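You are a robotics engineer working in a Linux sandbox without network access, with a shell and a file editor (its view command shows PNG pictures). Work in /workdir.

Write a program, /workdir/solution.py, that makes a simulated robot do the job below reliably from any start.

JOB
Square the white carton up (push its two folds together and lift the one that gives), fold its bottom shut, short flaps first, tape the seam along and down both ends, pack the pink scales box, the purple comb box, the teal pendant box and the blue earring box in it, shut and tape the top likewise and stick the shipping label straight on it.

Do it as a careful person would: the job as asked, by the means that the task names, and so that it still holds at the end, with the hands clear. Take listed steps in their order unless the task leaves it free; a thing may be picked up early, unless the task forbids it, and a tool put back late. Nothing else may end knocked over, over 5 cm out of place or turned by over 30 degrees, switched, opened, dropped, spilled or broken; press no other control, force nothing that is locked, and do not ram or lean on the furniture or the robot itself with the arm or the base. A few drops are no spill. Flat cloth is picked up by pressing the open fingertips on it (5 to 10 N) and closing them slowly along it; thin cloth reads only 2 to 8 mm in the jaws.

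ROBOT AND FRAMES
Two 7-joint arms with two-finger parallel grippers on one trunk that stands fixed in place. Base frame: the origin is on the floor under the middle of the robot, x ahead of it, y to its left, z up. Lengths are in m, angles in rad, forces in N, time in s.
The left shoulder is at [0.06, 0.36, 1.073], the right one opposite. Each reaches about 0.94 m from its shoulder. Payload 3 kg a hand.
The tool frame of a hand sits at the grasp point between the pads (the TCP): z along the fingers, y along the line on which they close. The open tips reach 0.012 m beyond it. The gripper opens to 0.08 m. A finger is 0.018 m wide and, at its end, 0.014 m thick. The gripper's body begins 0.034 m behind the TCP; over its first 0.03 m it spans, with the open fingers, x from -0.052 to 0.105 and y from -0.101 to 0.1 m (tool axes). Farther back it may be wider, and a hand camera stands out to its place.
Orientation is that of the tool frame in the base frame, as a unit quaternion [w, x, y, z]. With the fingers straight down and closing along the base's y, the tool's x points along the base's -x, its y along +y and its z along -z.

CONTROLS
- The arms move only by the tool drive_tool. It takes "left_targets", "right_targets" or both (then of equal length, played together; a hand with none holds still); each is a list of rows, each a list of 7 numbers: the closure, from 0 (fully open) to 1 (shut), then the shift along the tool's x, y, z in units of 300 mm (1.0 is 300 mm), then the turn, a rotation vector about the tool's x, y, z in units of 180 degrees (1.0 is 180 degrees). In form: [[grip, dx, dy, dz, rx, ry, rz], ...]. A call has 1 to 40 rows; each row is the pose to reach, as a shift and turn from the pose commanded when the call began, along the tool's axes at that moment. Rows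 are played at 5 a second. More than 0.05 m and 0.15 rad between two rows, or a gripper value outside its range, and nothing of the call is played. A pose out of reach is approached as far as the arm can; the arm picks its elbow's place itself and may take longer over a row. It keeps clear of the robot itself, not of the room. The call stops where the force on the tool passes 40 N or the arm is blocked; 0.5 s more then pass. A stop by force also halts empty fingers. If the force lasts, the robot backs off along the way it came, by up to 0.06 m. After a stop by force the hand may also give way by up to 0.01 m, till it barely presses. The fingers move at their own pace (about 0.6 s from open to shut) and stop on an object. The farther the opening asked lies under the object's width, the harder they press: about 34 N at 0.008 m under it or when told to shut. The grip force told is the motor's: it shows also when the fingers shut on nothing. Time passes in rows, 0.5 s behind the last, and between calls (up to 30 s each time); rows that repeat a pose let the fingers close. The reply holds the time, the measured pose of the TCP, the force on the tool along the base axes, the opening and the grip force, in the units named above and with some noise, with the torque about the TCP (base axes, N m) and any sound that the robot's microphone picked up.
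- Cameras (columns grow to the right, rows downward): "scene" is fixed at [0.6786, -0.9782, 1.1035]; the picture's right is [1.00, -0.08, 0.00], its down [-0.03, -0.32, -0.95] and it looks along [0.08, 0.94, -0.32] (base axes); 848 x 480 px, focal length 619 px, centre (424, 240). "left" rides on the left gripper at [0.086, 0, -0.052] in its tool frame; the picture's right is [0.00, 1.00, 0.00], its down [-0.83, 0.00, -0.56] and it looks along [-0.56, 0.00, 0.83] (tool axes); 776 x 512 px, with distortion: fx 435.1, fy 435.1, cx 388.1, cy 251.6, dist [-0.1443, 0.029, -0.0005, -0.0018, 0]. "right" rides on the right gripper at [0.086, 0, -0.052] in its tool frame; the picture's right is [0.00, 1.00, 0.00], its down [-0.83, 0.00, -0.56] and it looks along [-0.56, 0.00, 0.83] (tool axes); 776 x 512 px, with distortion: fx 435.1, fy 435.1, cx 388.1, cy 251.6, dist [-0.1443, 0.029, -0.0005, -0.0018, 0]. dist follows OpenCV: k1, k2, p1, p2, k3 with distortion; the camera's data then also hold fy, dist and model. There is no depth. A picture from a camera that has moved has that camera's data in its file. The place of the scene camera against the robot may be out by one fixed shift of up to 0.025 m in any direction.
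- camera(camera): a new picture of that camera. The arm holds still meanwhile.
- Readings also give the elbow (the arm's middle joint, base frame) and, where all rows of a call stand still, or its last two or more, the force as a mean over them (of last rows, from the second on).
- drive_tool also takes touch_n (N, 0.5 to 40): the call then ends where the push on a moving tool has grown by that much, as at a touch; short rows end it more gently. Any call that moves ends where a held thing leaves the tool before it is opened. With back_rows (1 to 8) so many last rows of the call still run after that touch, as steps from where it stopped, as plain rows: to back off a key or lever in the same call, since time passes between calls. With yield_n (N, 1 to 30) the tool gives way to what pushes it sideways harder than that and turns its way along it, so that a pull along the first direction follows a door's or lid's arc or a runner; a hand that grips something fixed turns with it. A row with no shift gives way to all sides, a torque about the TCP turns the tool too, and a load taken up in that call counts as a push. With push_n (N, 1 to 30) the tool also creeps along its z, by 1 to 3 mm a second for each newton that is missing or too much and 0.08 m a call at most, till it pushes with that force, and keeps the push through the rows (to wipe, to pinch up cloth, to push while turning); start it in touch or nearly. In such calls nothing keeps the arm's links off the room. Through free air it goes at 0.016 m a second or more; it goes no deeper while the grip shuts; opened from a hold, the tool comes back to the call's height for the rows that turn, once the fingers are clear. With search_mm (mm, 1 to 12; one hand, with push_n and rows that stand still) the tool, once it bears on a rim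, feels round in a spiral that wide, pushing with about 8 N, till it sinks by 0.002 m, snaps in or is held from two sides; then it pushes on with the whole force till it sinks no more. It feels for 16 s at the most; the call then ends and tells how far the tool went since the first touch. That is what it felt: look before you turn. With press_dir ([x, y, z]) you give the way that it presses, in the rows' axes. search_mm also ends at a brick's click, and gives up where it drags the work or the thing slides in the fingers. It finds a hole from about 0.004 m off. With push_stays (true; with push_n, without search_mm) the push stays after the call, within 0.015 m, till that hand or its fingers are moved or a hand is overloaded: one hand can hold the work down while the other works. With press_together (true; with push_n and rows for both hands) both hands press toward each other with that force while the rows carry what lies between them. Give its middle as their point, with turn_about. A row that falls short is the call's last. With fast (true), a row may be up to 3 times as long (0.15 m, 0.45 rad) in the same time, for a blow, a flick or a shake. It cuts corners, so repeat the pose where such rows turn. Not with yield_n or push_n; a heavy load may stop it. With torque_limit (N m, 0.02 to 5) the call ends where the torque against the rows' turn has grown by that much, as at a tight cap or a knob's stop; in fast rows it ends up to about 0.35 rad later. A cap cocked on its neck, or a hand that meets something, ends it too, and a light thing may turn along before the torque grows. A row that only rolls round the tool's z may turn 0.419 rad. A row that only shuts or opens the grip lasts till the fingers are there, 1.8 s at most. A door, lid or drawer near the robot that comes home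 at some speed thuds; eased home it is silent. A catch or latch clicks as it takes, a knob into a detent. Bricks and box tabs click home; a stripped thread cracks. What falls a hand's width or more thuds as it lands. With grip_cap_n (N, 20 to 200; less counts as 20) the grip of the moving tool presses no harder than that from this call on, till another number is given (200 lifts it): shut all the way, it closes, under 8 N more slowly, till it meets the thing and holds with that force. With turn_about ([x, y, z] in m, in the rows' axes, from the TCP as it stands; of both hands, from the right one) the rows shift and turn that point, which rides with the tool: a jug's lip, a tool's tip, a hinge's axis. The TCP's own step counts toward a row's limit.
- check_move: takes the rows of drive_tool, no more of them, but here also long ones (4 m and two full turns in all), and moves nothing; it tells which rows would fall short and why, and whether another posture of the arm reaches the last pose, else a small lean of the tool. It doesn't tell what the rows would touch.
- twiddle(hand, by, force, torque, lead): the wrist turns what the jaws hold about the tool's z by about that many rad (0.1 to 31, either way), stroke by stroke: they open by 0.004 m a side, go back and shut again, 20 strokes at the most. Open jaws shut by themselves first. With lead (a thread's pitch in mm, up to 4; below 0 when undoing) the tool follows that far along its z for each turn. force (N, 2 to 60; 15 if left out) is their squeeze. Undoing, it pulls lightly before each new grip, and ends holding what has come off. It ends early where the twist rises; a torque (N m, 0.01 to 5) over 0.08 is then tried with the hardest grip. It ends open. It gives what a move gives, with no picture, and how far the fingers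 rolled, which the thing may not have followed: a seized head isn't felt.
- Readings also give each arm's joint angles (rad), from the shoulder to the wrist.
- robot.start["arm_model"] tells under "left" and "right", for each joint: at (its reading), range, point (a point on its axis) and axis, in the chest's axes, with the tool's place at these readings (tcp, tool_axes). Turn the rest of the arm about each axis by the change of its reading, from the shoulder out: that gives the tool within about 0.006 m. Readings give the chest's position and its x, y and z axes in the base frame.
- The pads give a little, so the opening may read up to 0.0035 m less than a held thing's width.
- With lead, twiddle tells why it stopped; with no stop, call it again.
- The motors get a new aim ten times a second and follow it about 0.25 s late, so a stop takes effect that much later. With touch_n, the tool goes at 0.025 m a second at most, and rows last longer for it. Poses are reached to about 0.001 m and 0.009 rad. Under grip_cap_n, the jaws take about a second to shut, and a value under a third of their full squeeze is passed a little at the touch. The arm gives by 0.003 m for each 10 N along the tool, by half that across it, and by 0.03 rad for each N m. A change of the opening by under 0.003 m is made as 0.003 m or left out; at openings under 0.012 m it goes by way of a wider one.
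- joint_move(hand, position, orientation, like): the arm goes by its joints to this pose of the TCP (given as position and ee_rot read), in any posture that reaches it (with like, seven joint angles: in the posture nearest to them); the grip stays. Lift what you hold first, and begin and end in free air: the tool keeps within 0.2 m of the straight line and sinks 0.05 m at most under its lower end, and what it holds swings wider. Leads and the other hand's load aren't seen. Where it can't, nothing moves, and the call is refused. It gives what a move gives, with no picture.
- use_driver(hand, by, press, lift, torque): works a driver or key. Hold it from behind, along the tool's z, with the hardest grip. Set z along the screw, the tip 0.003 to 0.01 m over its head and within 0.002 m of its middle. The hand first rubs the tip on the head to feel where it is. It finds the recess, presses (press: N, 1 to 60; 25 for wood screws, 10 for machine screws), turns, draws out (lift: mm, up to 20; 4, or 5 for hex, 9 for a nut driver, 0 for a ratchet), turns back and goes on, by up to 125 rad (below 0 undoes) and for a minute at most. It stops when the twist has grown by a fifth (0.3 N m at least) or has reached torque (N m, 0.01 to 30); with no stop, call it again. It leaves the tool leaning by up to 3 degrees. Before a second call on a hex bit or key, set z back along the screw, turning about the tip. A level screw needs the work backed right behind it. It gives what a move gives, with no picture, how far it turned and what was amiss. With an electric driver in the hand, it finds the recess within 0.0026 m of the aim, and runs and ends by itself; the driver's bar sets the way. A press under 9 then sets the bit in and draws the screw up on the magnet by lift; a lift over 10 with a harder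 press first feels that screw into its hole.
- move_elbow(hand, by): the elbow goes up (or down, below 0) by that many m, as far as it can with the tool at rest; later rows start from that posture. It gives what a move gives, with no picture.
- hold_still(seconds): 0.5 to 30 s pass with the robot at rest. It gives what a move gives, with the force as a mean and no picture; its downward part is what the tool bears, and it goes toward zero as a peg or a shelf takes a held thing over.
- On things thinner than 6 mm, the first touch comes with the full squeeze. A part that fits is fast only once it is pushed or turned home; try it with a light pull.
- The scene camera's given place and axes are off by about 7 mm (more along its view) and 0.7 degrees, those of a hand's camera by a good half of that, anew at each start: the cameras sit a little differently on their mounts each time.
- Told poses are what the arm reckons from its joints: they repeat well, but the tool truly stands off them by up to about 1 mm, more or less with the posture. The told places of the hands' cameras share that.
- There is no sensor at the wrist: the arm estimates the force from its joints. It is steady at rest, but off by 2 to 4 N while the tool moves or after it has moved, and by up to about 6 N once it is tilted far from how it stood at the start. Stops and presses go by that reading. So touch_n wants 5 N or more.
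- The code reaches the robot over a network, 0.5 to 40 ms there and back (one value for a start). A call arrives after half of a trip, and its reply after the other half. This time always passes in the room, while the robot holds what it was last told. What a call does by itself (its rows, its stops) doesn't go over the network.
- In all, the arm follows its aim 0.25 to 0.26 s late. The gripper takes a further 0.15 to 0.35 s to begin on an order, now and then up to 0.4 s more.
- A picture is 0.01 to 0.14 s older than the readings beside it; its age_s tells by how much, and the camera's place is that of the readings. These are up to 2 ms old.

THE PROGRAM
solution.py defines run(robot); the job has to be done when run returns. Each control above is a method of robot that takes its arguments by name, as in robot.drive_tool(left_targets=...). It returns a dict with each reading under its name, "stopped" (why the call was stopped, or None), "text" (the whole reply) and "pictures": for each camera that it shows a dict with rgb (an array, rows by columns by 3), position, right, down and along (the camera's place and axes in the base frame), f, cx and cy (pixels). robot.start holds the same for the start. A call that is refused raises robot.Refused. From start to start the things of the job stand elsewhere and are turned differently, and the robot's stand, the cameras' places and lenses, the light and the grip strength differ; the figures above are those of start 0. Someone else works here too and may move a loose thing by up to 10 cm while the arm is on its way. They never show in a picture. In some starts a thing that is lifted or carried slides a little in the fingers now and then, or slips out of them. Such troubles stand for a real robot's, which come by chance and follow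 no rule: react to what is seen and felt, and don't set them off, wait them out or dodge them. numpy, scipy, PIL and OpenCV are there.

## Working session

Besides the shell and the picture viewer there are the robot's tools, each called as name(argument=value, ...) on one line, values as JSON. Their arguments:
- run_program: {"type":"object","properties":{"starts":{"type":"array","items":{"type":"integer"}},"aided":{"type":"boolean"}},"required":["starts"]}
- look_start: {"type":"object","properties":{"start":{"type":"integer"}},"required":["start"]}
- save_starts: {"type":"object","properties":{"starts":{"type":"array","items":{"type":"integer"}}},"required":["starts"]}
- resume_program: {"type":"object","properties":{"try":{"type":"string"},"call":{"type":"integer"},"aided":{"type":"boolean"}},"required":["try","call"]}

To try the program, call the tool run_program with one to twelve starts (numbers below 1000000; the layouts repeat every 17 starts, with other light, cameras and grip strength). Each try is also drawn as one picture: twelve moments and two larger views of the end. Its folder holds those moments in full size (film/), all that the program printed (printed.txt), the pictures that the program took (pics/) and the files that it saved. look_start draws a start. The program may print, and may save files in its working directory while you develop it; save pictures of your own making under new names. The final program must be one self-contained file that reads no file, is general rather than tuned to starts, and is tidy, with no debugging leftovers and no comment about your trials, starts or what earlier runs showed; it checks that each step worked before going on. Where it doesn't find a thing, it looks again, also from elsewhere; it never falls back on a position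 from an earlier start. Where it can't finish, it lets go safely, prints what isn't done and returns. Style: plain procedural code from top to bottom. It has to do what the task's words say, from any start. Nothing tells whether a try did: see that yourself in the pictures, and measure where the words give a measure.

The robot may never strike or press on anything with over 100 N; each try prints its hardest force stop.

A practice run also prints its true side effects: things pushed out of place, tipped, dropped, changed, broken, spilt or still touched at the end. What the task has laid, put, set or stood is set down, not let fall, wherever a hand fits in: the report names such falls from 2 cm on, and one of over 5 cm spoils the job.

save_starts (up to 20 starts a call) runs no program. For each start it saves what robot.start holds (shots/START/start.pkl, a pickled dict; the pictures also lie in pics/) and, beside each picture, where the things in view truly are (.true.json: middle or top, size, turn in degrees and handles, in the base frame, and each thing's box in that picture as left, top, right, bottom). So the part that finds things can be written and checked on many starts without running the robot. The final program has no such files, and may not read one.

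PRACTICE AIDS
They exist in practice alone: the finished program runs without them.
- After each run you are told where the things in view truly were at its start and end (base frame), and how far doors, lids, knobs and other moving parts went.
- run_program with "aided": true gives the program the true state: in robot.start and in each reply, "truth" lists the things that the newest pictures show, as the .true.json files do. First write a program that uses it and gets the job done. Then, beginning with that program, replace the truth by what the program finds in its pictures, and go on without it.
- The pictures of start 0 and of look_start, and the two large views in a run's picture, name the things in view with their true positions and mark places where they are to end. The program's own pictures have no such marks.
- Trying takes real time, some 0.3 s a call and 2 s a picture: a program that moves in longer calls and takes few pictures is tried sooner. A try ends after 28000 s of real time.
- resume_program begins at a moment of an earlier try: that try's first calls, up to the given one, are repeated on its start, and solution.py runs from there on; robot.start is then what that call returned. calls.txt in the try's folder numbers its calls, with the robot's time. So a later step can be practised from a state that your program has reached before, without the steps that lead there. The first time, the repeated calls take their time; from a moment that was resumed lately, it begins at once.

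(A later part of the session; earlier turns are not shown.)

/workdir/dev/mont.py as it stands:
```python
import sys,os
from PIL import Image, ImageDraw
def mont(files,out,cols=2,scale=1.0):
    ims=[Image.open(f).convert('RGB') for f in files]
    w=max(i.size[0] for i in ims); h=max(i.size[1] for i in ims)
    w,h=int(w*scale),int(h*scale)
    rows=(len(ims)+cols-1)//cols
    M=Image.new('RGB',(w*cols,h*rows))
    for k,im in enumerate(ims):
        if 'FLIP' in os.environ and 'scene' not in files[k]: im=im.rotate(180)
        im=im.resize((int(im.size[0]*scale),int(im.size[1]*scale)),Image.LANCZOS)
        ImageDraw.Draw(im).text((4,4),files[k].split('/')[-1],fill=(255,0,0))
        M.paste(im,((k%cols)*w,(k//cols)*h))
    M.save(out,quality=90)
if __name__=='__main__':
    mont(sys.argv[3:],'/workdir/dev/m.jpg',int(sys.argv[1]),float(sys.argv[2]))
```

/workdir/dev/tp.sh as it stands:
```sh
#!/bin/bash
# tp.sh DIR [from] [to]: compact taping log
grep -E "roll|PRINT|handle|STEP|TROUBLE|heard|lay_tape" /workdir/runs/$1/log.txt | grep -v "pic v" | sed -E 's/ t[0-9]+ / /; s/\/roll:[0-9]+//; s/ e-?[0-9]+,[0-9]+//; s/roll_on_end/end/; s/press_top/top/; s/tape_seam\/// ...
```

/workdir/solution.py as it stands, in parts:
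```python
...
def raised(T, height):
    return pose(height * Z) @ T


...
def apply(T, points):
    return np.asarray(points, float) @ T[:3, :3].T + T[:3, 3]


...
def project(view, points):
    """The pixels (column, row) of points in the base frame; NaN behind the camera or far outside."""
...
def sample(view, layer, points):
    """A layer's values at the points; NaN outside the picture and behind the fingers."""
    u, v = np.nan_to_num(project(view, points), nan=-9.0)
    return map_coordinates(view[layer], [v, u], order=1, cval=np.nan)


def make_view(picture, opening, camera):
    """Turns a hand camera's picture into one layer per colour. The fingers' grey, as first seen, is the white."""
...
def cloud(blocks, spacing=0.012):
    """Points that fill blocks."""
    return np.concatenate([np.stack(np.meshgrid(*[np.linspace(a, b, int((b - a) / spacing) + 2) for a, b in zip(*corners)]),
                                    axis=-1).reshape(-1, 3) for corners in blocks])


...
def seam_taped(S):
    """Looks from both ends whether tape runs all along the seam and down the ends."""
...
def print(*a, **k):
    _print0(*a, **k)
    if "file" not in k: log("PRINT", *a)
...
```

View /workdir/dev/m.jpg

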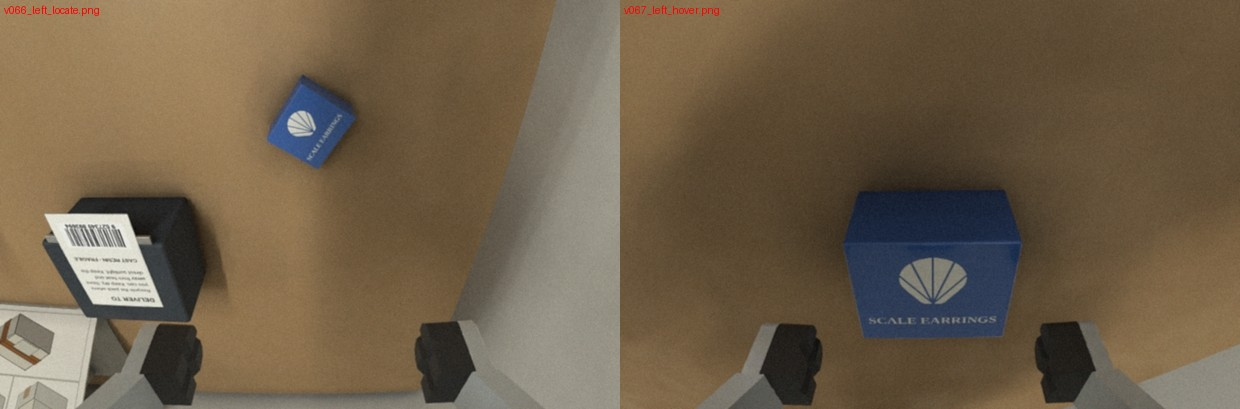

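```bash
cd /workdir; grep -v "pic v" runs/086_start44/log.txt | awk '/^3[5-9] /{p=1} p' | cut -c1-250; sed -n 850,856p solution.py; python3 dev/mont.py 2 0.75 $(ls runs/086_start44/v*.png | tail -5 | head -4)
```

```text
36 t77 square_up/press_folds:823 l[648, -30, 767] F[1, 0, 0] T0.19 w49.9 e9,115 r[644, -478, 770] F[0, -2, 0] T-0.13 w50.2 e-35,127
37 t79 square_up/press_folds:824 l[648, -30, 754] F[1, 0, 2] T-0.04 w49.9 e9,115 r[644, -478, 755] F[-1, 1, 2] T-0.17 w50.2 e-35,126
38 t80 square_up/press_folds:826 l[648, -35, 754] F[2, 3, 1] T0.43 w50.2 e9,114 r[644, -472, 755] F[-1, 0, -2] T-0.25 w50.2 e-35,126
39 t81 square_up/press_folds:826 l[648, -38, 754] F[1, 3, 3] T0.22 w49.9 e9,114 r[644, -470, 755] F[-2, -1, -2] T-0.23 w50.2 e-35,126
40 t82 square_up/press_folds:826 l[648, -40, 754] F[1, 4, 4] T0.23 w49.9 e9,114 r[644, -468, 755] F[0, -1, -1] T0.02 w50.2 e-35,126
     = C[.642 -.17 .742] y-90.0 t0 lw=2
41 t83 square_up/press_folds:826 l[648, -41, 754] F[0, 7, 3] T0.17 w49.9 e9,114 r[644, -469, 755] F[0, -5, -1] T-0.04 w50.2 e-35,126
     = C[.642 -.171 .742] y-90.0 t0 lw=2
42 t84 square_up/press_folds:826 l[648, -40, 754] F[1, 9, 4] T0.22 w49.9 e9,114 r[644, -469, 755] F[-1, -9, -2] T-0.15 w50.2 e-35,127
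43 t90 open_tube/follow:786 l[649, -40, 754] F[2, 7, 8] T0.17 w49.9 e9,115 r[644, -442, 843] F[-1, -7, 0] T0.01 w50.2 e-35,132
     = C[.642 -.171 .743] y-90.0 t0 lw=34
44 t99 open_tube/follow:786 l[647, 10, 890] F[1, 0, -1] T-0.05 w49.9 e18,127 r[645, -265, 898] F[1, -1, -2] T0.08 w50.2 e-36,133
     = C[.642 -.103 .821] y-90.0 t35 lw=106
45 t104 open_tube/follow:786 l[647, -23, 932] F[3, 1, 1] T0.18 w49.9 e20,127 r[645, -224, 898] F[0, 1, -1] T0.06 w50.2 e-39,131
     = C[.645 -.086 .847] y-91.0 t63 lw=130
46 t105 square_up/open_tube:800 l[646, -28, 931] F[1, 0, 0] T0.05 w49.9 e20,127 r[645, -220, 900] F[-2, 1, -2] T-0.05 w50.2 e-39,131 TOUCH
     = C[.645 -.087 .848] y-90.0 t64 lw=132
47 t110 square_up/open_tube:801 l[647, -28, 931] F[2, 0, 1] T0.04 w49.9 e20,127 r[645, -220, 900] F[-2, 1, -3] T-0.07 w50.2 e-39,131
     = C[.645 -.087 .849] y-90.0 t64 lw=132
48 t116 open_tube/follow:786 l[647, -71, 955] F[0, 0, -1] T0.17 w49.9 e19,127 r[645, -330, 802] F[0, 2, -1] T0.02 w50.2 e-43,127
     = C[.645 -.117 .86] y-90.0 t77 lw=77
49 t117 square_up/open_tube:803 r[646, -360, 803] F[-1, 3, -3] T0.19 w50.2 e-44,126
50 t119 square_up/open_tube:804 r[646, -380, 965] F[-2, 2, -3] T-0.10 w50.2 e-48,128
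51 t122 square_up/open_tube:805 l[646, -148, 967] F[0, -1, -1] T-0.03 w49.9 e17,124
     = C[.645 -.154 .863] y90.0 t94 lw=94
52 t124 square_up/open_tube:806 r[646, -350, 966] F[-2, -2, -1] T-0.10 w50.2 e-47,128
53 t126 square_up/open_tube:807 l[646, -118, 967] F[1, 1, 0] T-0.04 w49.9 e18,125 r[646, -379, 966] F[-3, 2, 0] T0.09 w50.2 e-48,128
     = C[.645 -.139 .863] y-90.0 t87 lw=87
54 t128 locate_carton/travel:198 l[646, 30, 931] F[1, 1, 1] T-0.01 w49.9 e23,126 r[646, -528, 929] F[-2, 0, -2] T0.07 w50.2 e-55,120
     = C[.645 -.122 .861] y-90.0 t79 lw=79
55 t129 travel/settle:177 l[645, 31, 930] F[0, 1, 0] T-0.17 w49.9 e23,127
     = C[.645 -.119 .86] y-90.0 t77 lw=77
56 t130 travel/settle:177 r[646, -529, 930] F[-2, 0, 0] T-0.10 w50.2 e-55,120
     = C[.645 -.118 .86] y-90.0 t77 lw=77
   fit 0.38 [ 0.6578 -0.2333] -0.0
   fit 0.50 [ 0.6268 -0.2257] -0.3
59 t133 locate_carton/travel:198 l[646, 31, 1050] F[-1, 0, -1] T-0.08 w49.9 e25,134 r[645, -530, 1050] F[-2, 2, -3] T-0.08 w50.2 e-50,129
     = C[.645 -.117 .86] y-90.0 t77 lw=77
   fit 0.42 [ 0.6552 -0.2311] -0.3
   fit 0.60 [ 0.6414 -0.2268] -0.3
   carton seen [ 0.6483 -0.2289] -0.3
62 t136 carry_carton/grip:169 l[646, 31, 1049] F[-1, 0, -1] T-0.08 w70.1 e25,134 r[645, -530, 1050] F[-1, 2, -4] T-0.04 w70.1 e-50,129
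63 t141 square_up/carry_carton:854 l[652, -92, 942] F[-1, 0, 1] T0.05 w76.2 e18,123 r[647, -369, 920] F[-3, 3, -2] T0.23 w70.1 e-51,124 stops so far: 1, the hardest at 48 N stopped in row 18 (left hand): the force on the tool passed its limit at 48 N
     = C[.645 -.124 .861] y-90.0 t80 lw=80
TROUBLE the arm stopped: stopped in row 18 (left hand): the force on the tool passed its limit at 48 N (the readings are from after the stop); the commanded pose is now the measured one [('square_up', 837), ('carry_carton', 854), ('move_both', 163), 
[[0.813, 0.846, -0.49, 1.682, 2.176, 1.576, -0.845], [-0.681, 0.792, 0.358, 1.744, 1.093, 1.632, -0.89]] [[0.2841, 0.18, 1.228], [0.2948, -0.513, 1.2399]]
PRINT TROUBLE square the carton up the arm stopped: stopped in row 18 (left hand): the force on the tool passed its limit at 48 N (the readings are from after the stop); the commanded pose is now the measured one
     = C[.645 -.124 .861] y-91.0 t80 lw=80
     = C[.645 -.124 .861] y-90.0 t80 lw=80
        return [T @ tips([hold[0], side * half, hold[1]], axes(side * 90, lean), (0.009 * (lean < 90), 0, 0.012))
                for side in (1, -1)]

    grip(opening, opening)
    move_both([pair(0, 0.15, 0.05), pair(0, 0.125, 0)])
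    move(*pair(0, 0.096, 0), step=0.008, rest=2)
    for half in np.arange(0.087, 0.08, -0.001):
```

View /workdir/dev/m.jpg

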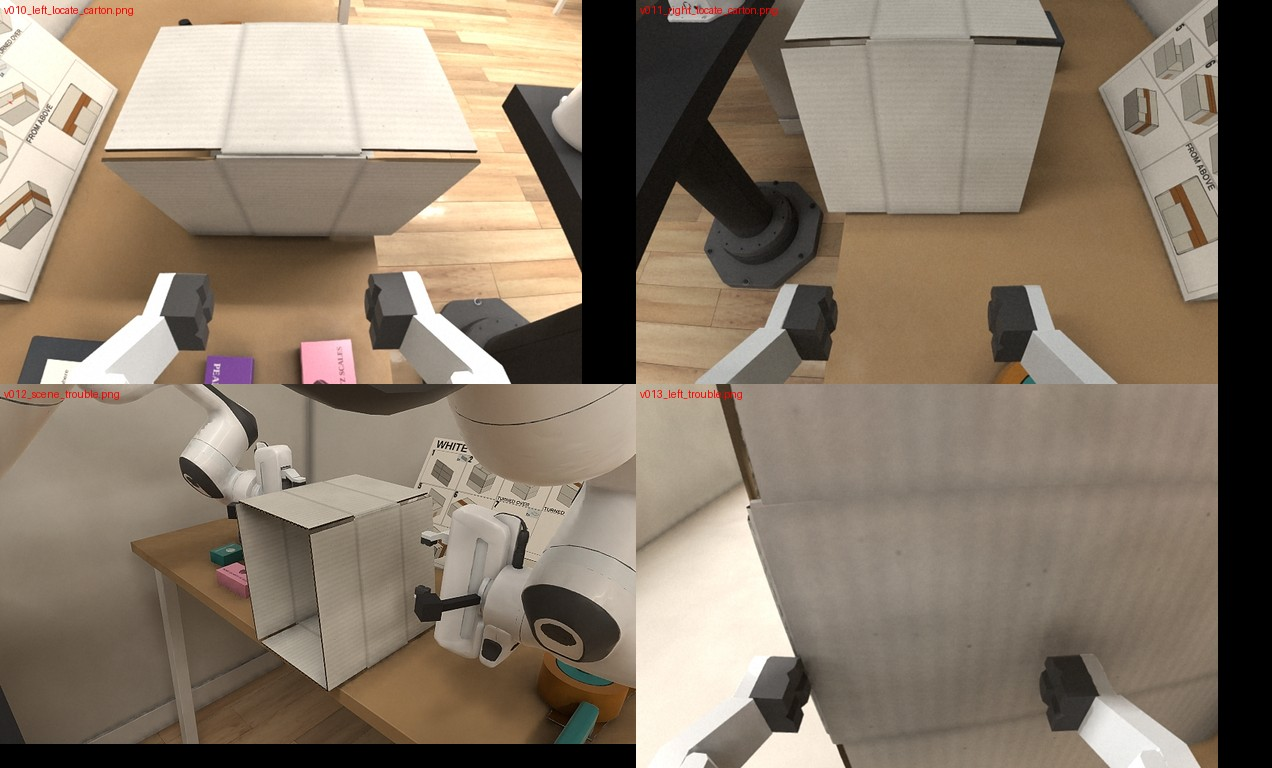

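```bash
cd /workdir; for d in runs/08[3456]_*; do echo -n "$(basename $d): "; awk '/square_up\/open_tube:/{n++; if(n==1){printf "%s | ", ($0 ~ /TOUCH/ ? "T" : "-")}} /= C\[/{match($0,/lw=[0-9]+/); lw=substr($0,RSTART+3,RLENGTH-3)} /square_up\/open_tube:|locate_carton\/travel|square_up\/carry_carton/{ if (prev) printf "%s ", lw; prev=1} /STEP 2/{print "end", lw; exit} /^TROUBLE/{print "TR"; exit}' $d/log.txt; done; grep -v "pic v" runs/086_start46/log.txt | grep -A22 "open_tube/follow" | head -60 | cut -c1-170
```

```text
083_start0: T | 135 84 84 84 99 98 93 91 91 91 90 90 90 90 90 89 89 89 end 89
083_start11: T | 134 80 80 80 95 95 88 85 85 86 90 90 90 90 90 89 end 89
083_start14: T | 135 80 80 80 96 96 92 91 91 91 90 90 90 90 90 90 90 end 90
083_start15: T | 134 93 78 78 92 92 88 87 87 88 90 90 88 88 88 end 88
083_start16: T | 135 93 79 79 92 92 92 92 92 91 90 90 90 90 90 90 end 90
083_start3: T | 135 93 79 79 92 92 91 91 91 91 90 90 90 89 89 89 end 89
083_start5: T | 134 79 79 79 92 92 86 84 84 88 90 90 90 90 90 90 90 90 end 90
083_start8: T | 135 78 78 78 92 92 92 92 92 92 90 90 90 90 90 90 90 90 end 90
084_start0: T | 135 93 80 80 92 92 91 91 91 91 90 90 90 90 90 90 90 90 end 90
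084_start15: - | 135 84 84 84 102 102 94 93 93 91 90 90 90 90 90 end 90
084_start2: T | 135 93 79 79 92 92 92 92 92 92 90 90 90 90 89 89 89 end 89
084_start20: T | 135 79 79 79 93 93 91 91 91 91 90 90 90 90 90 90 90 end 90
084_start25: T | 134 93 78 78 91 91 89 89 89 89 90 90 90 90 90 89 90 end 90
084_start6: T | 134 79 79 79 94 94 86 84 84 84 89 90 90 90 90 90 90 90 89 end 89
084_start8: T | 135 84 84 84 98 98 92 91 91 91 90 90 90 90 90 90 90 90 end 90
084_start9: T | 135 93 78 78 90 90 90 90 90 90 90 90 90 90 91 90 end 90
085_start15: - | 135 85 85 85 100 101 94 93 93 91 90 90 90 90 90 end 90
085_start20: - | 135 78 78 78 93 93 93 93 93 91 90 90 90 90 90 90 90 end 90
085_start37: T | 135 82 82 82 97 97 94 94 94 92 90 90 90 90 90 90 90 end 90
085_start38: T | 135 82 82 82 97 97 92 91 91 91 90 90 90 90 90 89 90 end 90
085_start39: T | 135 94 75 75 87 87 87 87 87 89 90 90 90 90 89 90 89 end 89
085_start40: T | 135 83 83 83 98 97 93 92 92 92 90 90 90 90 90 91 91 90 end 90
085_start41: T | 135 94 76 76 88 88 88 88 88 89 90 90 90 90 90 90 end 90
085_start42: T | 135 93 79 79 93 93 92 92 92 92 90 90 90 90 90 90 90 end 90
086_start37: T | 135 84 84 84 98 98 95 94 94 92 90 90 90 90 90 90 90 end 90
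086_start42: T | 135 81 81 81 98 97 92 90 90 90 90 90 90 90 90 89 89 89 end 89
086_start43: T | 135 94 80 80 92 92 91 91 91 91 90 90 90 90 90 90 90 90 end 90
086_start44: T | 132 77 77 77 94 94 87 77 77 TR
086_start45: T | 135 83 83 83 97 97 93 93 93 92 90 90 90 90 90 90 90 end 90
086_start46: T | 135 84 84 84 99 99 93 92 92 92 90 90 90 90 89 90 90 end 90
086_start47: T | 134 83 83 83 99 98 91 89 89 89 90 90 90 90 89 89 89 end 89
086_start48: T | 135 79 79 79 93 93 90 89 89 89 90 90 90 90 90 90 90 90 end 90
33 t66 open_tube/follow:786 l[650, -54, 754] F[4, 5, 4] T0.43 w49.0 e9,114 r[646, -457, 843] F[1, -8, 1] T0.14 w50.2 e-37,132
     = C[.648 -.186 .742] y-90.0 t0 lw=34
34 t75 open_tube/follow:786 l[647, -5, 890] F[1, 0, 2] T0.08 w49.4 e18,127 r[648, -280, 900] F[-2, -2, 0] T-0.32 w50.2 e-38,133
     = C[.647 -.114 .816] y-90.0 t38 lw=109
35 t80 open_tube/follow:786 l[648, -39, 932] F[0, 0, 2] T0.22 w49.4 e19,127 r[648, -239, 900] F[-2, -1, 0] T-0.21 w50.2 e-42,131
     = C[.646 -.101 .848] y-90.0 t63 lw=130
36 t82 square_up/open_tube:800 l[648, -46, 931] F[2, 0, 0] T0.08 w49.4 e19,126 r[648, -232, 902] F[-1, -2, -2] T-0.05 w50.2 e-42,131 TOUCH
     = C[.646 -.104 .849] y-90.0 t65 lw=135
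37 t86 square_up/open_tube:801 l[648, -46, 931] F[2, 0, 0] T0.08 w49.4 e19,126 r[648, -232, 901] F[-1, -2, 0] T0.06 w50.2 e-42,131
38 t92 open_tube/follow:786 l[647, -86, 954] F[2, 0, 2] T-0.03 w49.4 e19,126 r[646, -346, 803] F[-2, 0, 0] T-0.04 w50.2 e-46,126
     = C[.646 -.128 .863] y-90.0 t84 lw=84
39 t94 square_up/open_tube:803 r[646, -376, 802] F[0, 0, 0] T-0.09 w50.2 e-47,126
40 t95 square_up/open_tube:804 r[646, -396, 965] F[-2, -1, 0] T0.04 w50.2 e-51,127
41 t98 square_up/open_tube:805 l[647, -163, 967] F[1, 1, 0] T0.27 w49.4 e17,124
     = C[.648 -.161 .862] y90.0 t99 lw=99
42 t101 square_up/open_tube:806 r[646, -366, 966] F[-3, -4, 0] T-0.05 w50.2 e-50,128
     = C[.648 -.16 .862] y90.0 t99 lw=99
43 t103 square_up/open_tube:807 l[647, -133, 966] F[1, -1, 1] T-0.22 w49.4 e18,125 r[647, -395, 966] F[-2, 1, 0] T0.02 w50.2 e-51,127
     = C[.648 -.148 .863] y90.0 t93 lw=93
44 t105 locate_carton/travel:198 l[647, 16, 930] F[2, -3, 1] T-0.06 w49.4 e22,126 r[646, -544, 929] F[-2, 0, 1] T0.05 w50.2 e-57,119
     = C[.648 -.146 .863] y90.0 t92 lw=92
45 t106 travel/settle:177 r[647, -544, 930] F[-3, 1, 0] T-0.01 w50.2 e-57,119
     = C[.648 -.145 .863] y90.0 t92 lw=92
   fit 0.83 [ 0.6461 -0.2348] -0.3
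   fit 0.62 [ 0.6512 -0.2241] -0.6
   carton seen [ 0.6487 -0.2294] -0.4
48 t108 carry_carton/grip:169 l[647, 16, 930] F[2, -2, 1] T-0.07 w69.5 e22,126 r[647, -544, 930] F[-3, 1, 0] T-0.01 w69.9 e-57,119
49 t112 square_up/carry_carton:854 l[649, -93, 915] F[1, -2, 0] T0.11 w69.5 e16,121 r[647, -366, 914] F[-3, -2, 1] T0.05 w69.9 e-55,122
50 t113 square_up/carry_carton:855 l[649, -122, 914] F[1, -2, 1] T0.14 w69.5 e16,121 r[647, -338, 913] F[-2, -2, 0] T0.08 w69.9 e-54,123
51 t115 square_up/carry_carton:857 l[650, -129, 916] F[3, 4, 0] T0.06 w69.5 e16,121 r[647, -331, 916] F[-1, -4, -1] T0.12 w70.3 e-54,123
     = C[.648 -.143 .864] y-87.0 t90 lw=90
52 t116 square_up/carry_carton:857 l[650, -129, 916] F[2, 5, 1] T0.09 w69.5 e16,121 r[647, -331, 916] F[-1, -6, 0] T0.12 w70.3 e-54,123
```

```bash
cd /workdir; grep -v "pic v" runs/086_start47/log.txt | awk '/^19[5-9] /{p=1} p' | grep -v "^     = C" | head -120 | cut -c1-210
```

```text
195 t425 take_gun/grip:169 r[580, -480, 1080] F[0, 0, -2] T0.12 w50.0 e-37,139
196 t427 locate/travel:198 r[713, -577, 980] F[0, 1, -1] T-0.02 w50.0 e-43,131
   see gun True 0.94 [ 0.7522 -0.5744] 3.7 err [-3  1  0] 1 0.8s
198 t430 hover/travel:198 r[742, -592, 889] F[0, 0, 0] T0.17 w50.0 e-46,127
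   see gun True 0.79 [ 0.7528 -0.5755] 4.1 err [-2 -1  0] 1 0.7s
200 t432 hover/travel:198 r[708, -595, 824] F[-1, 0, -1] T-0.09 w50.0 e-46,126
   see gun True 0.93 [ 0.7511 -0.5753] 3.8 err [-4  0  0] 1 0.7s
202 t436 tape_seam/take_gun:986 r[708, -595, 769] F[0, 0, 1] T0.15 w50.0 e-47,123
203 t438 take_gun/grip:169 r[708, -595, 769] F[-1, 0, 1] T-0.08 w22.0 e-47,123
     = gun[.754 -.575 .769] y4.0 t0
   handle [-1.  0. -7.] 0.147 plate 11 [-48.  17.   6.]
205 t439 tape_seam/bring_gun:1029 r[708, -596, 793] F[-1, 0, -6] T-0.21 w22.0 e-47,124
     = gun[.754 -.575 .787] y4.0 t7
206 t446 tape_seam/bring_gun:1032 r[719, -428, 862] F[-1, -2, -1] T0.02 w0.0 e-38,127 stopped in row 26 (right hand): the held thing left the tool; the commanded pose is now the measured one
     = gun[.714 -.456 .769] y-82.0 t0
PRINT Laying the gun down, because a held thing slipped out of the fingers.
207 t446 return_gun/grip:169 r[719, -428, 862] F[-1, -2, -1] T0.02 w0.0 e-38,127
208 t447 return_gun/grip:169 r[719, -428, 862] F[0, -2, -1] T0.03 w50.3 e-38,127
209 t448 tape_seam/return_gun:1140 r[720, -440, 910] F[-1, -1, -2] T-0.02 w50.3 e-38,129
210 t452 park/travel:198 l[581, 221, 1081] F[2, 0, 0] T0.24 w63.5 e35,139
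211 t453 travel/settle:177 l[580, 220, 1080] F[2, 1, 0] T0.26 w63.5 e35,139
212 t458 park/travel:198 r[580, -480, 1081] F[0, 1, -1] T0.10 w50.3 e-38,139
213 t459 locate/travel:198 r[641, -468, 1081] F[0, 0, -1] T0.12 w50.3 e-38,138
   see gun True 0.89 [ 0.7092 -0.4571] -81.6 err [-5 -1  0] 0 0.8s
215 t461 take_gun/grip:169 r[641, -468, 1080] F[0, 1, -1] T0.14 w50.3 e-38,138
216 t462 locate/travel:198 r[689, -457, 980] F[-1, 0, 1] T0.01 w50.3 e-38,134
   see gun True 0.89 [ 0.7104 -0.4575] -81.5 err [-4 -1  0] 0 0.8s
218 t467 hover/travel:198 r[692, -448, 889] F[-1, -1, 1] T0.04 w50.3 e-34,131
   see gun True 0.80 [ 0.7127 -0.4555] -80.7 err [-1  1  0] 1 0.8s
220 t469 hover/travel:198 r[689, -412, 824] F[-1, -1, 0] T-0.15 w50.3 e-32,128
   see gun True 0.88 [ 0.7128 -0.4522] -81.6 err [-1  4  0] 0 0.8s
222 t473 return_gun/take_gun:986 r[689, -411, 769] F[0, -1, 0] T0.08 w50.3 e-32,125
223 t475 take_gun/grip:169 r[689, -411, 769] F[0, -1, -1] T0.00 w22.0 e-32,125
     = gun[.714 -.456 .769] y-81.0 t0
225 t481 return_gun/put_gun_back:997 r[686, -596, 795] F[0, 0, -4] T0.01 w22.0 e-48,126
     = gun[.734 -.576 .783] y3.0 t6
226 t484 return_gun/put_gun_back:998 r[686, -596, 776] F[0, 1, -2] T-0.04 w22.0 e-48,125 TOUCH
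     = gun[.736 -.576 .769] y3.0 t0
227 t485 put_gun_back/grip:169 r[686, -595, 777] F[-1, 2, 0] T-0.09 w50.0 e-48,125
     = gun[.735 -.576 .769] y3.0 t0
228 t486 return_gun/put_gun_back:1001 r[686, -595, 968] F[-1, -1, -2] T-0.09 w50.0 e-44,133
229 t488 park/travel:198 l[581, 220, 1080] F[1, 0, 0] T-0.06 w63.5 e35,139
230 t488 locate_carton/tuck_elbow:184 l[581, 220, 1080] F[0, 0, 0] T-0.07 w63.5 e35,139
231 t491 locate_carton/tuck_elbow:189 l[644, 142, 1080] F[2, 1, 0] T-0.11 w63.5 e29,134 r[686, -595, 969] F[0, 0, -2] T0.17 w50.0 e-44,133
232 t497 locate_carton/travel:198 l[644, 141, 930] F[2, 1, 0] T-0.07 w63.5 e25,127 r[644, -418, 930] F[0, -2, -4] T0.19 w50.0 e-52,125
   fit 0.89 [ 0.6422 -0.1439] 1.7
   fit 0.76 [ 0.6473 -0.1334] 1.6
   carton seen [ 0.6448 -0.1386] 1.7
235 t505 seam_taped/travel:198 l[525, -143, 1040] F[-1, 1, 0] T0.06 w63.5 e15,131
237 t508 park/travel:198 l[580, 220, 1080] F[0, 1, -1] T0.08 w63.5 e35,139
238 t517 seam_taped/travel:198 r[742, -186, 1077] F[-1, -1, -1] T0.03 w50.0 e-37,131
239 t520 seam_taped/travel:198 r[764, -134, 1038] F[-1, 0, -1] T-0.15 w50.0 e-33,126
240 t520 travel/settle:177 r[764, -134, 1040] F[0, 1, -2] T0.06 w50.0 e-33,126
242 t526 park/travel:198 r[580, -480, 1079] F[-1, 2, -1] T0.03 w50.0 e-37,139
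243 t527 hold_flaps/grip:169 l[580, 220, 1080] F[0, 1, 0] T-0.07 w63.5 e35,139
244 t530 hold_flaps/travel:198 l[578, -141, 1034] F[0, 2, -1] T-0.06 w63.5 e15,131
245 t534 tape_seam/hold_flaps:1022 l[578, -142, 949] F[0, 1, 0] T0.03 w63.5 e12,128
246 t535 tape_seam/hold_flaps:1023 l[578, -141, 943] F[0, 2, 4] T0.06 w63.5 e12,128
247 t536 take_gun/grip:169 r[580, -480, 1079] F[0, 1, -1] T0.22 w50.0 e-37,139
248 t538 locate/travel:198 r[712, -576, 979] F[-1, 0, -1] T0.04 w50.0 e-45,131
249 t539 travel/settle:177 r[713, -577, 980] F[0, 0, -2] T-0.03 w50.0 e-45,131
   see gun True 0.94 [ 0.7336 -0.576 ] 3.6 err [-1  0  0] 1 0.7s
251 t542 hover/travel:198 r[723, -593, 889] F[0, 1, 0] T-0.02 w50.0 e-47,128
   see gun True 0.80 [ 0.7336 -0.5767] 4.0 err [-1 -1  0] 1 0.7s
253 t544 hover/travel:198 r[688, -597, 825] F[0, 0, -1] T0.09 w50.0 e-48,127
254 t545 travel/settle:177 r[688, -596, 824] F[0, 0, 0] T0.13 w50.0 e-48,127
   see gun True 0.93 [ 0.7305 -0.5767] 3.7 err [-4 -1  0] 1 0.8s
256 t549 tape_seam/take_gun:986 r[688, -596, 769] F[1, 0, 1] T0.17 w50.0 e-49,124
257 t551 take_gun/grip:169 r[688, -596, 769] F[0, -1, 1] T0.10 w22.0 e-49,124
     = gun[.735 -.576 .769] y4.0 t0
   handle [-1.  0. -8.] 0.151 plate 13 [-48.  17.   6.]
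259 t552 tape_seam/bring_gun:1029 r[688, -596, 792] F[-1, 0, -5] T-0.02 w22.0 e-48,125
     = gun[.735 -.576 .786] y4.0 t7
260 t561 tape_seam/bring_gun:1032 r[722, -430, 961] F[-2, -1, -7] T0.21 w22.0 e-48,125
     = gun[.739 -.435 .905] y-88.0 t77
261 t563 tape_seam/bring_gun:1032 r[723, -435, 963] F[-2, -1, -6] T0.12 w22.0 e-51,120
     = gun[.74 -.421 .909] y90.0 t97
   handle [-0.  0. -0.] 0.26 plate 19 [-52.  17.  21.]
263 t567 tape_seam/bring_gun:1032 r[811, -176, 982] F[0, -1, -3] T0.24 w0.0 e-41,117 stopped in row 15 (right hand): the held thing left the tool; the commanded pose is now the measured one
PRINT Laying the gun down, because a held thing slipped out of the fingers.
264 t568 return_gun/grip:169 r[811, -176, 982] F[0, -1, -3] T0.23 w0.0 e-41,117
265 t569 return_gun/grip:169 r[811, -176, 982] F[0, -1, -3] T0.24 w50.3 e-41,117
266 t570 tape_seam/return_gun:1140 r[812, -225, 987] F[0, 0, -4] T0.20 w50.3 e-43,117
267 t574 park/travel:198 l[581, 220, 1081] F[1, 1, 0] T0.09 w63.5 e35,139
268 t574 travel/settle:177 l[581, 219, 1080] F[0, 1, 0] T0.05 w63.5 e35,139
269 t581 park/travel:198 r[580, -479, 1079] F[0, 0, -2] T0.15 w50.3 e-37,139
270 t584 locate/travel:198 r[731, -176, 1079] F[2, 0, -1] T0.24 w50.3 e-33,131
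   see gun False 0.23 [ 0.8309 -0.1756] 0.0 err [ -2 -12   0] 2 0.6s
272 t586 locate/travel:198 r[559, -176, 1099] F[1, 0, -1] T0.13 w50.3 e-33,139
   see gun False 0.34 [ 0.8309 -0.1756] 0.0 err [ -2 -12   0] 2 0.5s
274 t589 locate/travel:198 r[559, 5, 1099] F[0, 0, -2] T0.00 w50.3 e-30,136
275 t590 travel/settle:177 r[560, 4, 1100] F[-1, 0, -2] T-0.06 w50.3 e-30,137
   see gun False 0.18 [ 0.8309 -0.1756] 0.0  0.6s
277 t594 locate/travel:198 r[560, -356, 1100] F[0, 0, -1] T0.03 w50.3 e-35,140
   see gun False 0.26 [ 0.8309 -0.1756] 0.0  0.8s
PRINT The tape gun is not back yet, because the gun is not to be seen.
279 t596 return_gun/grip:169 r[560, -356, 1100] F[0, 0, -1] T0.04 w0.0 e-35,140
280 t598 return_gun/grip:169 r[560, -356, 1100] F[-1, 0, -1] T-0.02 w50.3 e-35,140
281 t598 tape_seam/return_gun:1140 r[559, -356, 1150] F[2, 1, -1] T0.35 w50.3 e-34,140
282 t600 park/travel:198 l[580, 220, 1080] F[0, 1, 0] T-0.26 w63.5 e35,139
283 t602 park/travel:198 r[579, -480, 1079] F[-1, 0, 0] T-0.01 w50.3 e-37,139
284 t603 travel/settle:177 r[580, -480, 1080] F[0, 0, 0] T0.03 w50.3 e-37,139
285 t605 locate/travel:198 r[506, -339, 1080] F[-1, 0, -1] T-0.03 w50.3 e-34,140
   see gun False 0.00 [ 0.6066 -0.3391] 0.0  0.3s
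287 t606 locate/travel:198 r[560, -339, 1100] F[-1, -1, -2] T-0.02 w50.3 e-35,140
   see gun False 0.28 [ 0.6066 -0.3391] 0.0  0.6s
289 t609 locate/travel:198 r[560, -159, 1100] F[0, -1, 0] T0.04 w50.3 e-33,139
   see gun False 0.00 [ 0.6066 -0.3391] 0.0 err [-226 -175    0] 2 0.3s
291 t613 locate/travel:198 r[560, -519, 1100] F[1, 0, -1] T0.18 w50.3 e-38,139
   see gun False 0.44 [ 0.6066 -0.3391] 0.0  0.5s
PRINT The tape gun is not back yet, because the gun is not to be seen.
293 t615 return_gun/grip:169 r[560, -519, 1100] F[1, 0, -1] T0.17 w0.0 e-38,140
294 t616 return_gun/grip:169 r[560, -519, 1100] F[1, 0, -1] T0.18 w50.0 e-38,140
295 t617 tape_seam/return_gun:1140 r[560, -519, 1150] F[1, 0, -2] T0.18 w50.0 e-37,140
296 t618 park/travel:198 l[580, 219, 1080] F[0, 0, 0] T0.16 w63.5 e35,139
297 t620 park/travel:198 r[580, -480, 1080] F[0, 0, -1] T0.02 w50.0 e-37,139
298 t622 locate/travel:198 r[506, -502, 1080] F[1, -1, 0] T0.27 w50.0 e-36,140
   see gun False 0.00 [ 0.6066 -0.5026] 0.0  0.2s
300 t624 locate/travel:198 r[560, -503, 1100] F[0, 0, -1] T0.01 w50.0 e-37,140
   see gun False 0.44 [ 0.6066 -0.5026] 0.0  0.5s
```

```bash
cd /workdir; grep -A3 "^26[2-4] \|^27[01] " runs/086_start47/log.txt | grep "gun\[" ; grep "gun\[" runs/086_start47/log.txt | tail -2;  ls runs/086_start47/v*.png | sed -n 28,40p; python3 dev/mont.py 3 0.55 $(ls runs/086_start47/v*_right_*.png | grep -A5 "$(grep -A1 '^261 ' -A4 runs/086_start47/log.txt | grep -o 'v[0-9]*_right_see_handle' | head -1)") 
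```

```text
     = C[.623 -.043 .876] y-171.0 t90 Bb=90 fb=90 lw=92 rb=90; gun[.833 -.164 .769] y-92.0 t0
     = gun[.74 -.421 .909] y90.0 t97
     = C[.623 -.043 .876] y-171.0 t90 Bb=90 fb=90 lw=92 rb=90; gun[.833 -.164 .769] y-92.0 t0
runs/086_start47/v028_right_seam_taped.png
runs/086_start47/v029_right_locate.png
runs/086_start47/v030_right_hover.png
runs/086_start47/v031_right_hover.png
runs/086_start47/v032_right_see_handle.png
runs/086_start47/v033_right_locate.png
runs/086_start47/v034_right_locate.png
runs/086_start47/v035_right_hover.png
runs/086_start47/v036_right_hover.png
runs/086_start47/v037_right_see_grasp.png
runs/086_start47/v038_left_locate_carton.png
runs/086_start47/v039_right_locate_carton.png
runs/086_start47/v040_left_seam_taped.png
```

View /workdir/dev/m.jpg

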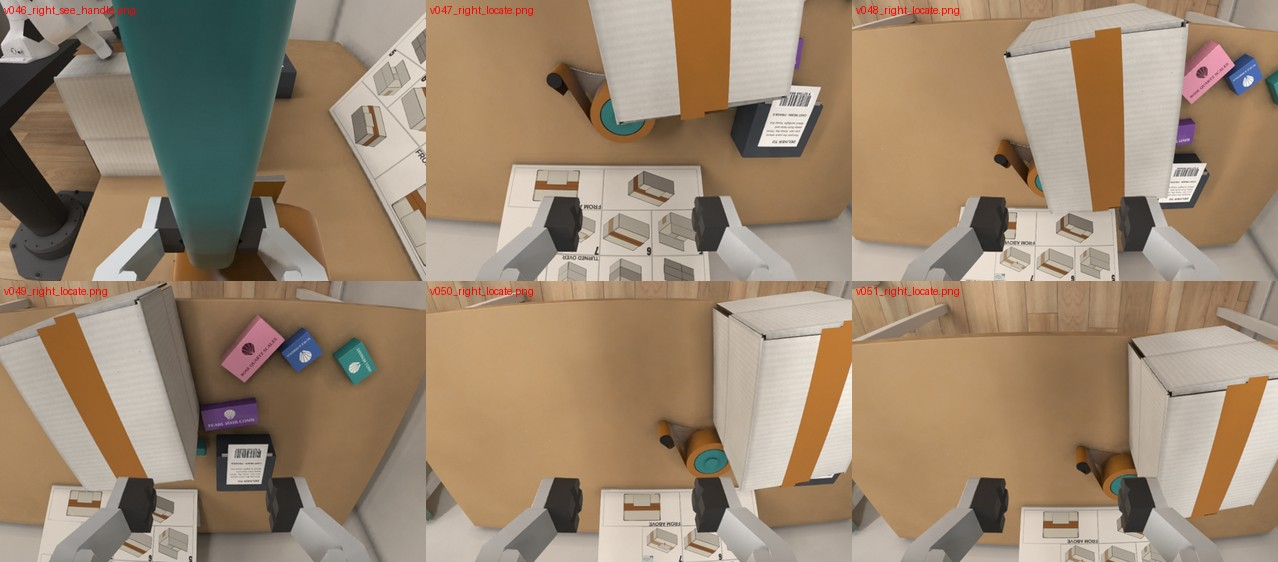

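```bash
cd /workdir; dev/tp.sh 086_start47 80 196 | cut -c1-100 | awk 'NR%1==0' | tail -95 | grep -v "^1[0-9][0-9] end.*T.*w2[0-9.]*$" ; python3 dev/mont.py 2 0.8 runs/086_start47/v027* runs/086_start47/v028*.png runs/086_start47/v040*.png runs/086_start47/v041*.png 2>&1 | tail -1; ls runs/086_start47/v02[78]*
```

```text
109 lay_tape r[843,-143,1064] F[-2,-1,-6] T0.34 w22.0
122 end r[833,-144,1077] F[2,0,-7] T-0.51 w26.0 rip
123 end r[833,-143,1089] F[2,-2,-6] T-0.42 w26.2 rip
126 end r[832,-143,1112] F[3,-1,-8] T-0.57 w27.5 rip
127 lay_tape r[737,-145,1152] F[0,-2,-6] T0.51 w22.0
128 top r[737,-145,1150] F[0,-1,-5] T0.49 w22.0
129 top r[737,-146,1148] F[0,-2,-6] T0.37 w22.0
130 top r[737,-145,1146] F[0,-3,-6] T0.40 w22.0
131 top r[737,-146,1144] F[-1,-2,-3] T0.25 w22.0
132 top r[737,-146,1144] F[-1,-2,0] T0.23 w22.0 rip
133 lay_tape r[695,-146,1144] F[1,-1,3] T0.00 w22.0 rip,rip
134 lay_tape:1102 l[575,18,994] F[1,1,-2] T0.05 w63.5
135 lay_tape/grip:169 l[575,18,994] F[1,1,-2] T0.05 w79.5
136 lay_tape:1104 l[642,-78,955] F[2,1,0] T0.06 w79.5
137 lay_tape:1105 l[641,-78,943] F[0,0,14] T0.34 w79.8
138 top r[557,-149,1124] F[1,-1,-4] T0.09 w22.0 rip,rip,rip
139 top r[556,-149,1123] F[-1,-3,-1] T-0.11 w22.0
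140 top r[474,-152,1110] F[0,-2,-1] T0.07 w22.0 rip,rip,rip
141 lay_tape r[396,-154,1097] F[0,-2,-2] T-0.20 w22.0 rip,rip,rip
142 lay_tape r[354,-154,1055] F[-1,-2,-6] T0.60 w22.0
161 end r[366,-154,1022] F[-5,-1,-6] T1.04 w30.0
162 end r[365,-154,1011] F[-5,-1,-6] T1.18 w30.0
163 lay_tape r[395,-153,1038] F[-8,-2,-6] T0.90 w30.2 snap
   handle [-1.  0. -7.] 0.147 plate 11 [-48.  17.   6.]
PRINT Laying the gun down,because a held thing slipped out of the fingers.
   handle [-1.  0. -8.] 0.151 plate 13 [-48.  17.   6.]
   handle [-0.  0. -0.] 0.26 plate 19 [-52.  17.  21.]
PRINT Laying the gun down,because a held thing slipped out of the fingers.
PRINT The tape gun is not back yet,because the gun is not to be seen.
PRINT The tape gun is not back yet,because the gun is not to be seen.
PRINT The tape gun is not back yet,because the gun is not to be seen.
PRINT The tape gun is not back yet,because the gun is not to be seen.
PRINT The tape gun is not back yet,because the gun is not to be seen.
PRINT The tape gun is not back yet,because the gun is not to be seen.
TROUBLE the tape gun could not be laid back [('<lambda>',1243),('tape_seam',1163),('return_gun',1149
PRINT TROUBLE tape the bottom the tape gun could not be laid back
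PIL.UnidentifiedImageError: cannot identify image file 'runs/086_start47/v027_left_seam_taped.json'
runs/086_start47/v027_left_seam_taped.json
runs/086_start47/v027_left_seam_taped.png
runs/086_start47/v028_right_seam_taped.json
runs/086_start47/v028_right_seam_taped.png
```

```bash
cd /workdir; grep -v "pic v" runs/086_start47/log.txt | awk '/^9[0-9] /{p=1} /^196 /{p=0} p' | grep -E "^     =|carton seen|seam_taped|withdraw|lay_tape|carry" | cut -c1-150 | tail -52; cat > /tmp/st.py <<'E'
import sys, json, glob, numpy as np, cv2
sys.path.insert(0,'/workdir')
import solution as s
def load(f):
    j=json.load(open(f[:-4]+'.json')); p={k:np.array(v) if isinstance(v,list) and k!='truth' else v for k,v in j.items()}
    p['rgb']=cv2.imread(f)[...,::-1]
    cam={k:(np.array(v) if isinstance(v,list) else v) for k,v in j['camera'].items()}
    return s.make_view(p,j['opening'],cam), j
fs=sorted(glob.glob(sys.argv[1]+'/v*seam_taped.png'))
for n,(a,b) in enumerate(zip(fs[::2],fs[1::2])):
    (va,j),(vb,_)=load(a),load(b)
    S=s.raised(np.array(j['things']['carton']),0.0535); views=[va,vb]
    seam = s.apply(S, s.cloud([([-0.11, -0.006, 0], [0.11, 0.006, 0])]))
    laps = [s.apply(S, s.cloud([([end * s.END, -0.006, -0.04], [end * s.END, 0.006, -0.01])])) for end in (-1, 1)]
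    tape = [np.fmax(*(s.sample(view, "brown", seam) for view in views)), *map(s.sample, views, ["brown"] * 2, laps)]
    print(a,[round(float(np.mean(p>0.3)),2) for p in tape])
    if len(sys.argv)>2:
      for f,v,l in ((a,va,laps[0]),(b,vb,laps[1])):
        im=cv2.imread(f)
        for u,w in zip(*s.project(v,np.r_[seam,l])):
            if np.isfinite(u): cv2.circle(im,(int(u),int(w)),2,(0,0,255),-1)
        cv2.imwrite('/tmp/st_%s'%f.split('/')[-1],im)
E
rm -f /tmp/st_*; python3 /tmp/st.py runs/086_start47 1; python3 dev/mont.py 2 0.8 /tmp/st_*.png
```

```text
     = gun[.605 -.144 1.085] y-1.0 t89
     = gun[.528 -.146 1.078] y-1.0 t89
141 t316 lay_tape/roll:1058 r[396, -154, 1097] F[0, -2, -2] T-0.20 w22.0 e-31,138 heard: rip, rip, rip
     = gun[.453 -.148 1.071] y-1.0 t89
142 t321 lay_tape/roll:1058 r[354, -154, 1055] F[-1, -2, -6] T0.60 w22.0 e-31,137
     = gun[.414 -.148 1.036] y0.0 t89
     = gun[.418 -.148 1.036] y0.0 t89
     = gun[.419 -.149 1.036] y0.0 t89
     = gun[.421 -.149 1.034] y-1.0 t89
     = gun[.423 -.149 1.033] y-1.0 t89
     = gun[.425 -.149 1.032] y-1.0 t89
     = gun[.424 -.149 1.032] y-1.0 t89
     = gun[.425 -.15 1.032] y-1.0 t89
     = gun[.425 -.149 1.032] y-2.0 t90
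     = gun[.425 -.15 1.032] y-2.0 t90
     = gun[.425 -.151 1.031] y-2.0 t90
     = gun[.426 -.151 1.031] y-2.0 t90
     = gun[.426 -.151 1.031] y-3.0 t90
     = gun[.426 -.152 1.03] y-3.0 t91
     = C[.638 -.052 .876] y-179.0 t90 Bb=90 fb=90 lb=92 lw=92 rb=90; gun[.426 -.152 1.031] y-3.0 t91
     = gun[.427 -.153 1.03] y-4.0 t91
     = gun[.426 -.153 1.03] y-4.0 t91
     = C[.638 -.052 .876] y-178.0 t90 Bb=90 fb=90 lb=92 lw=92 rb=90; gun[.427 -.153 1.019] y-4.0 t91
     = gun[.427 -.153 1.007] y-4.0 t91
     = gun[.427 -.153 .996] y-5.0 t91
     = gun[.427 -.153 .985] y-4.0 t91
163 t347 lay_tape/roll:1058 r[395, -153, 1038] F[-8, -2, -6] T0.90 w30.2 e-33,140 heard: snap
     = C[.639 -.052 .876] y-178.0 t90 Bb=90 fb=90 lb=92 lw=92 rb=90; gun[.45 -.153 1.001] y-6.0 t90
165 t349 return_gun/withdraw_gun:1045 r[374, -148, 1048] F[2, -1, -8] T0.45 w29.3 e-32,139
     = gun[.432 -.147 1.013] y-5.0 t90
     = C[.639 -.052 .876] y-178.0 t90 Bb=90 fb=90 lw=92 rb=90
167 t353 return_gun/withdraw_gun:1046 r[723, -435, 962] F[-1, -2, -5] T0.41 w22.0 e-49,121
     = gun[.741 -.428 .894] y82.0 t92
     = gun[.741 -.428 .894] y81.0 t92
169 t359 return_gun/withdraw_gun:1047 r[715, -437, 790] F[0, 1, -4] T0.14 w22.0 e-31,124
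     = gun[.744 -.501 .778] y-80.0 t4
     = gun[.744 -.501 .778] y-80.0 t3
     = gun[.754 -.575 .778] y3.0 t3
     = C[.638 -.051 .876] y-178.0 t90 Bb=90 fb=90 lw=92 rb=90; gun[.755 -.574 .769] y3.0 t0
     = gun[.755 -.575 .769] y3.0 t0
     = C[.638 -.052 .876] y-178.0 t90 Bb=90 fb=90 lw=92 rb=90
     = C[.638 -.052 .876] y-178.0 t90 Bb=90 fb=90 rb=90
     = C[.638 -.052 .876] y-178.0 t90 Bb=90 fb=90 lw=92 rb=90
     = C[.638 -.052 .876] y-178.0 t90 Bb=90 fb=90 lb=92 rb=90
   carton seen [ 0.6445 -0.1386] 1.6
182 t393 seam_taped/travel:198 l[526, -142, 1039] F[-1, 1, 1] T-0.18 w79.5 e15,131
     = C[.638 -.052 .876] y-178.0 t90 Bb=90 fb=90 lw=92 rb=90
185 t405 seam_taped/travel:198 r[742, -187, 1079] F[-1, -1, -1] T0.06 w50.0 e-36,131
186 t408 seam_taped/travel:198 r[763, -135, 1039] F[-1, 1, -1] T0.02 w50.0 e-32,126
     = C[.638 -.052 .876] y-178.0 t90 Bb=90 fb=90 lb=92 lw=92 rb=90
     = C[.638 -.052 .876] y-178.0 t90 Bb=90 fb=90 lb=92 rb=90
     = C[.638 -.052 .876] y-178.0 t90 Bb=90 fb=90 lb=92 lw=92 rb=90
runs/086_start47/v027_left_seam_taped.png [1.0, 0.0, 1.0]
runs/086_start47/v040_left_seam_taped.png [1.0, 0.0, 1.0]
```

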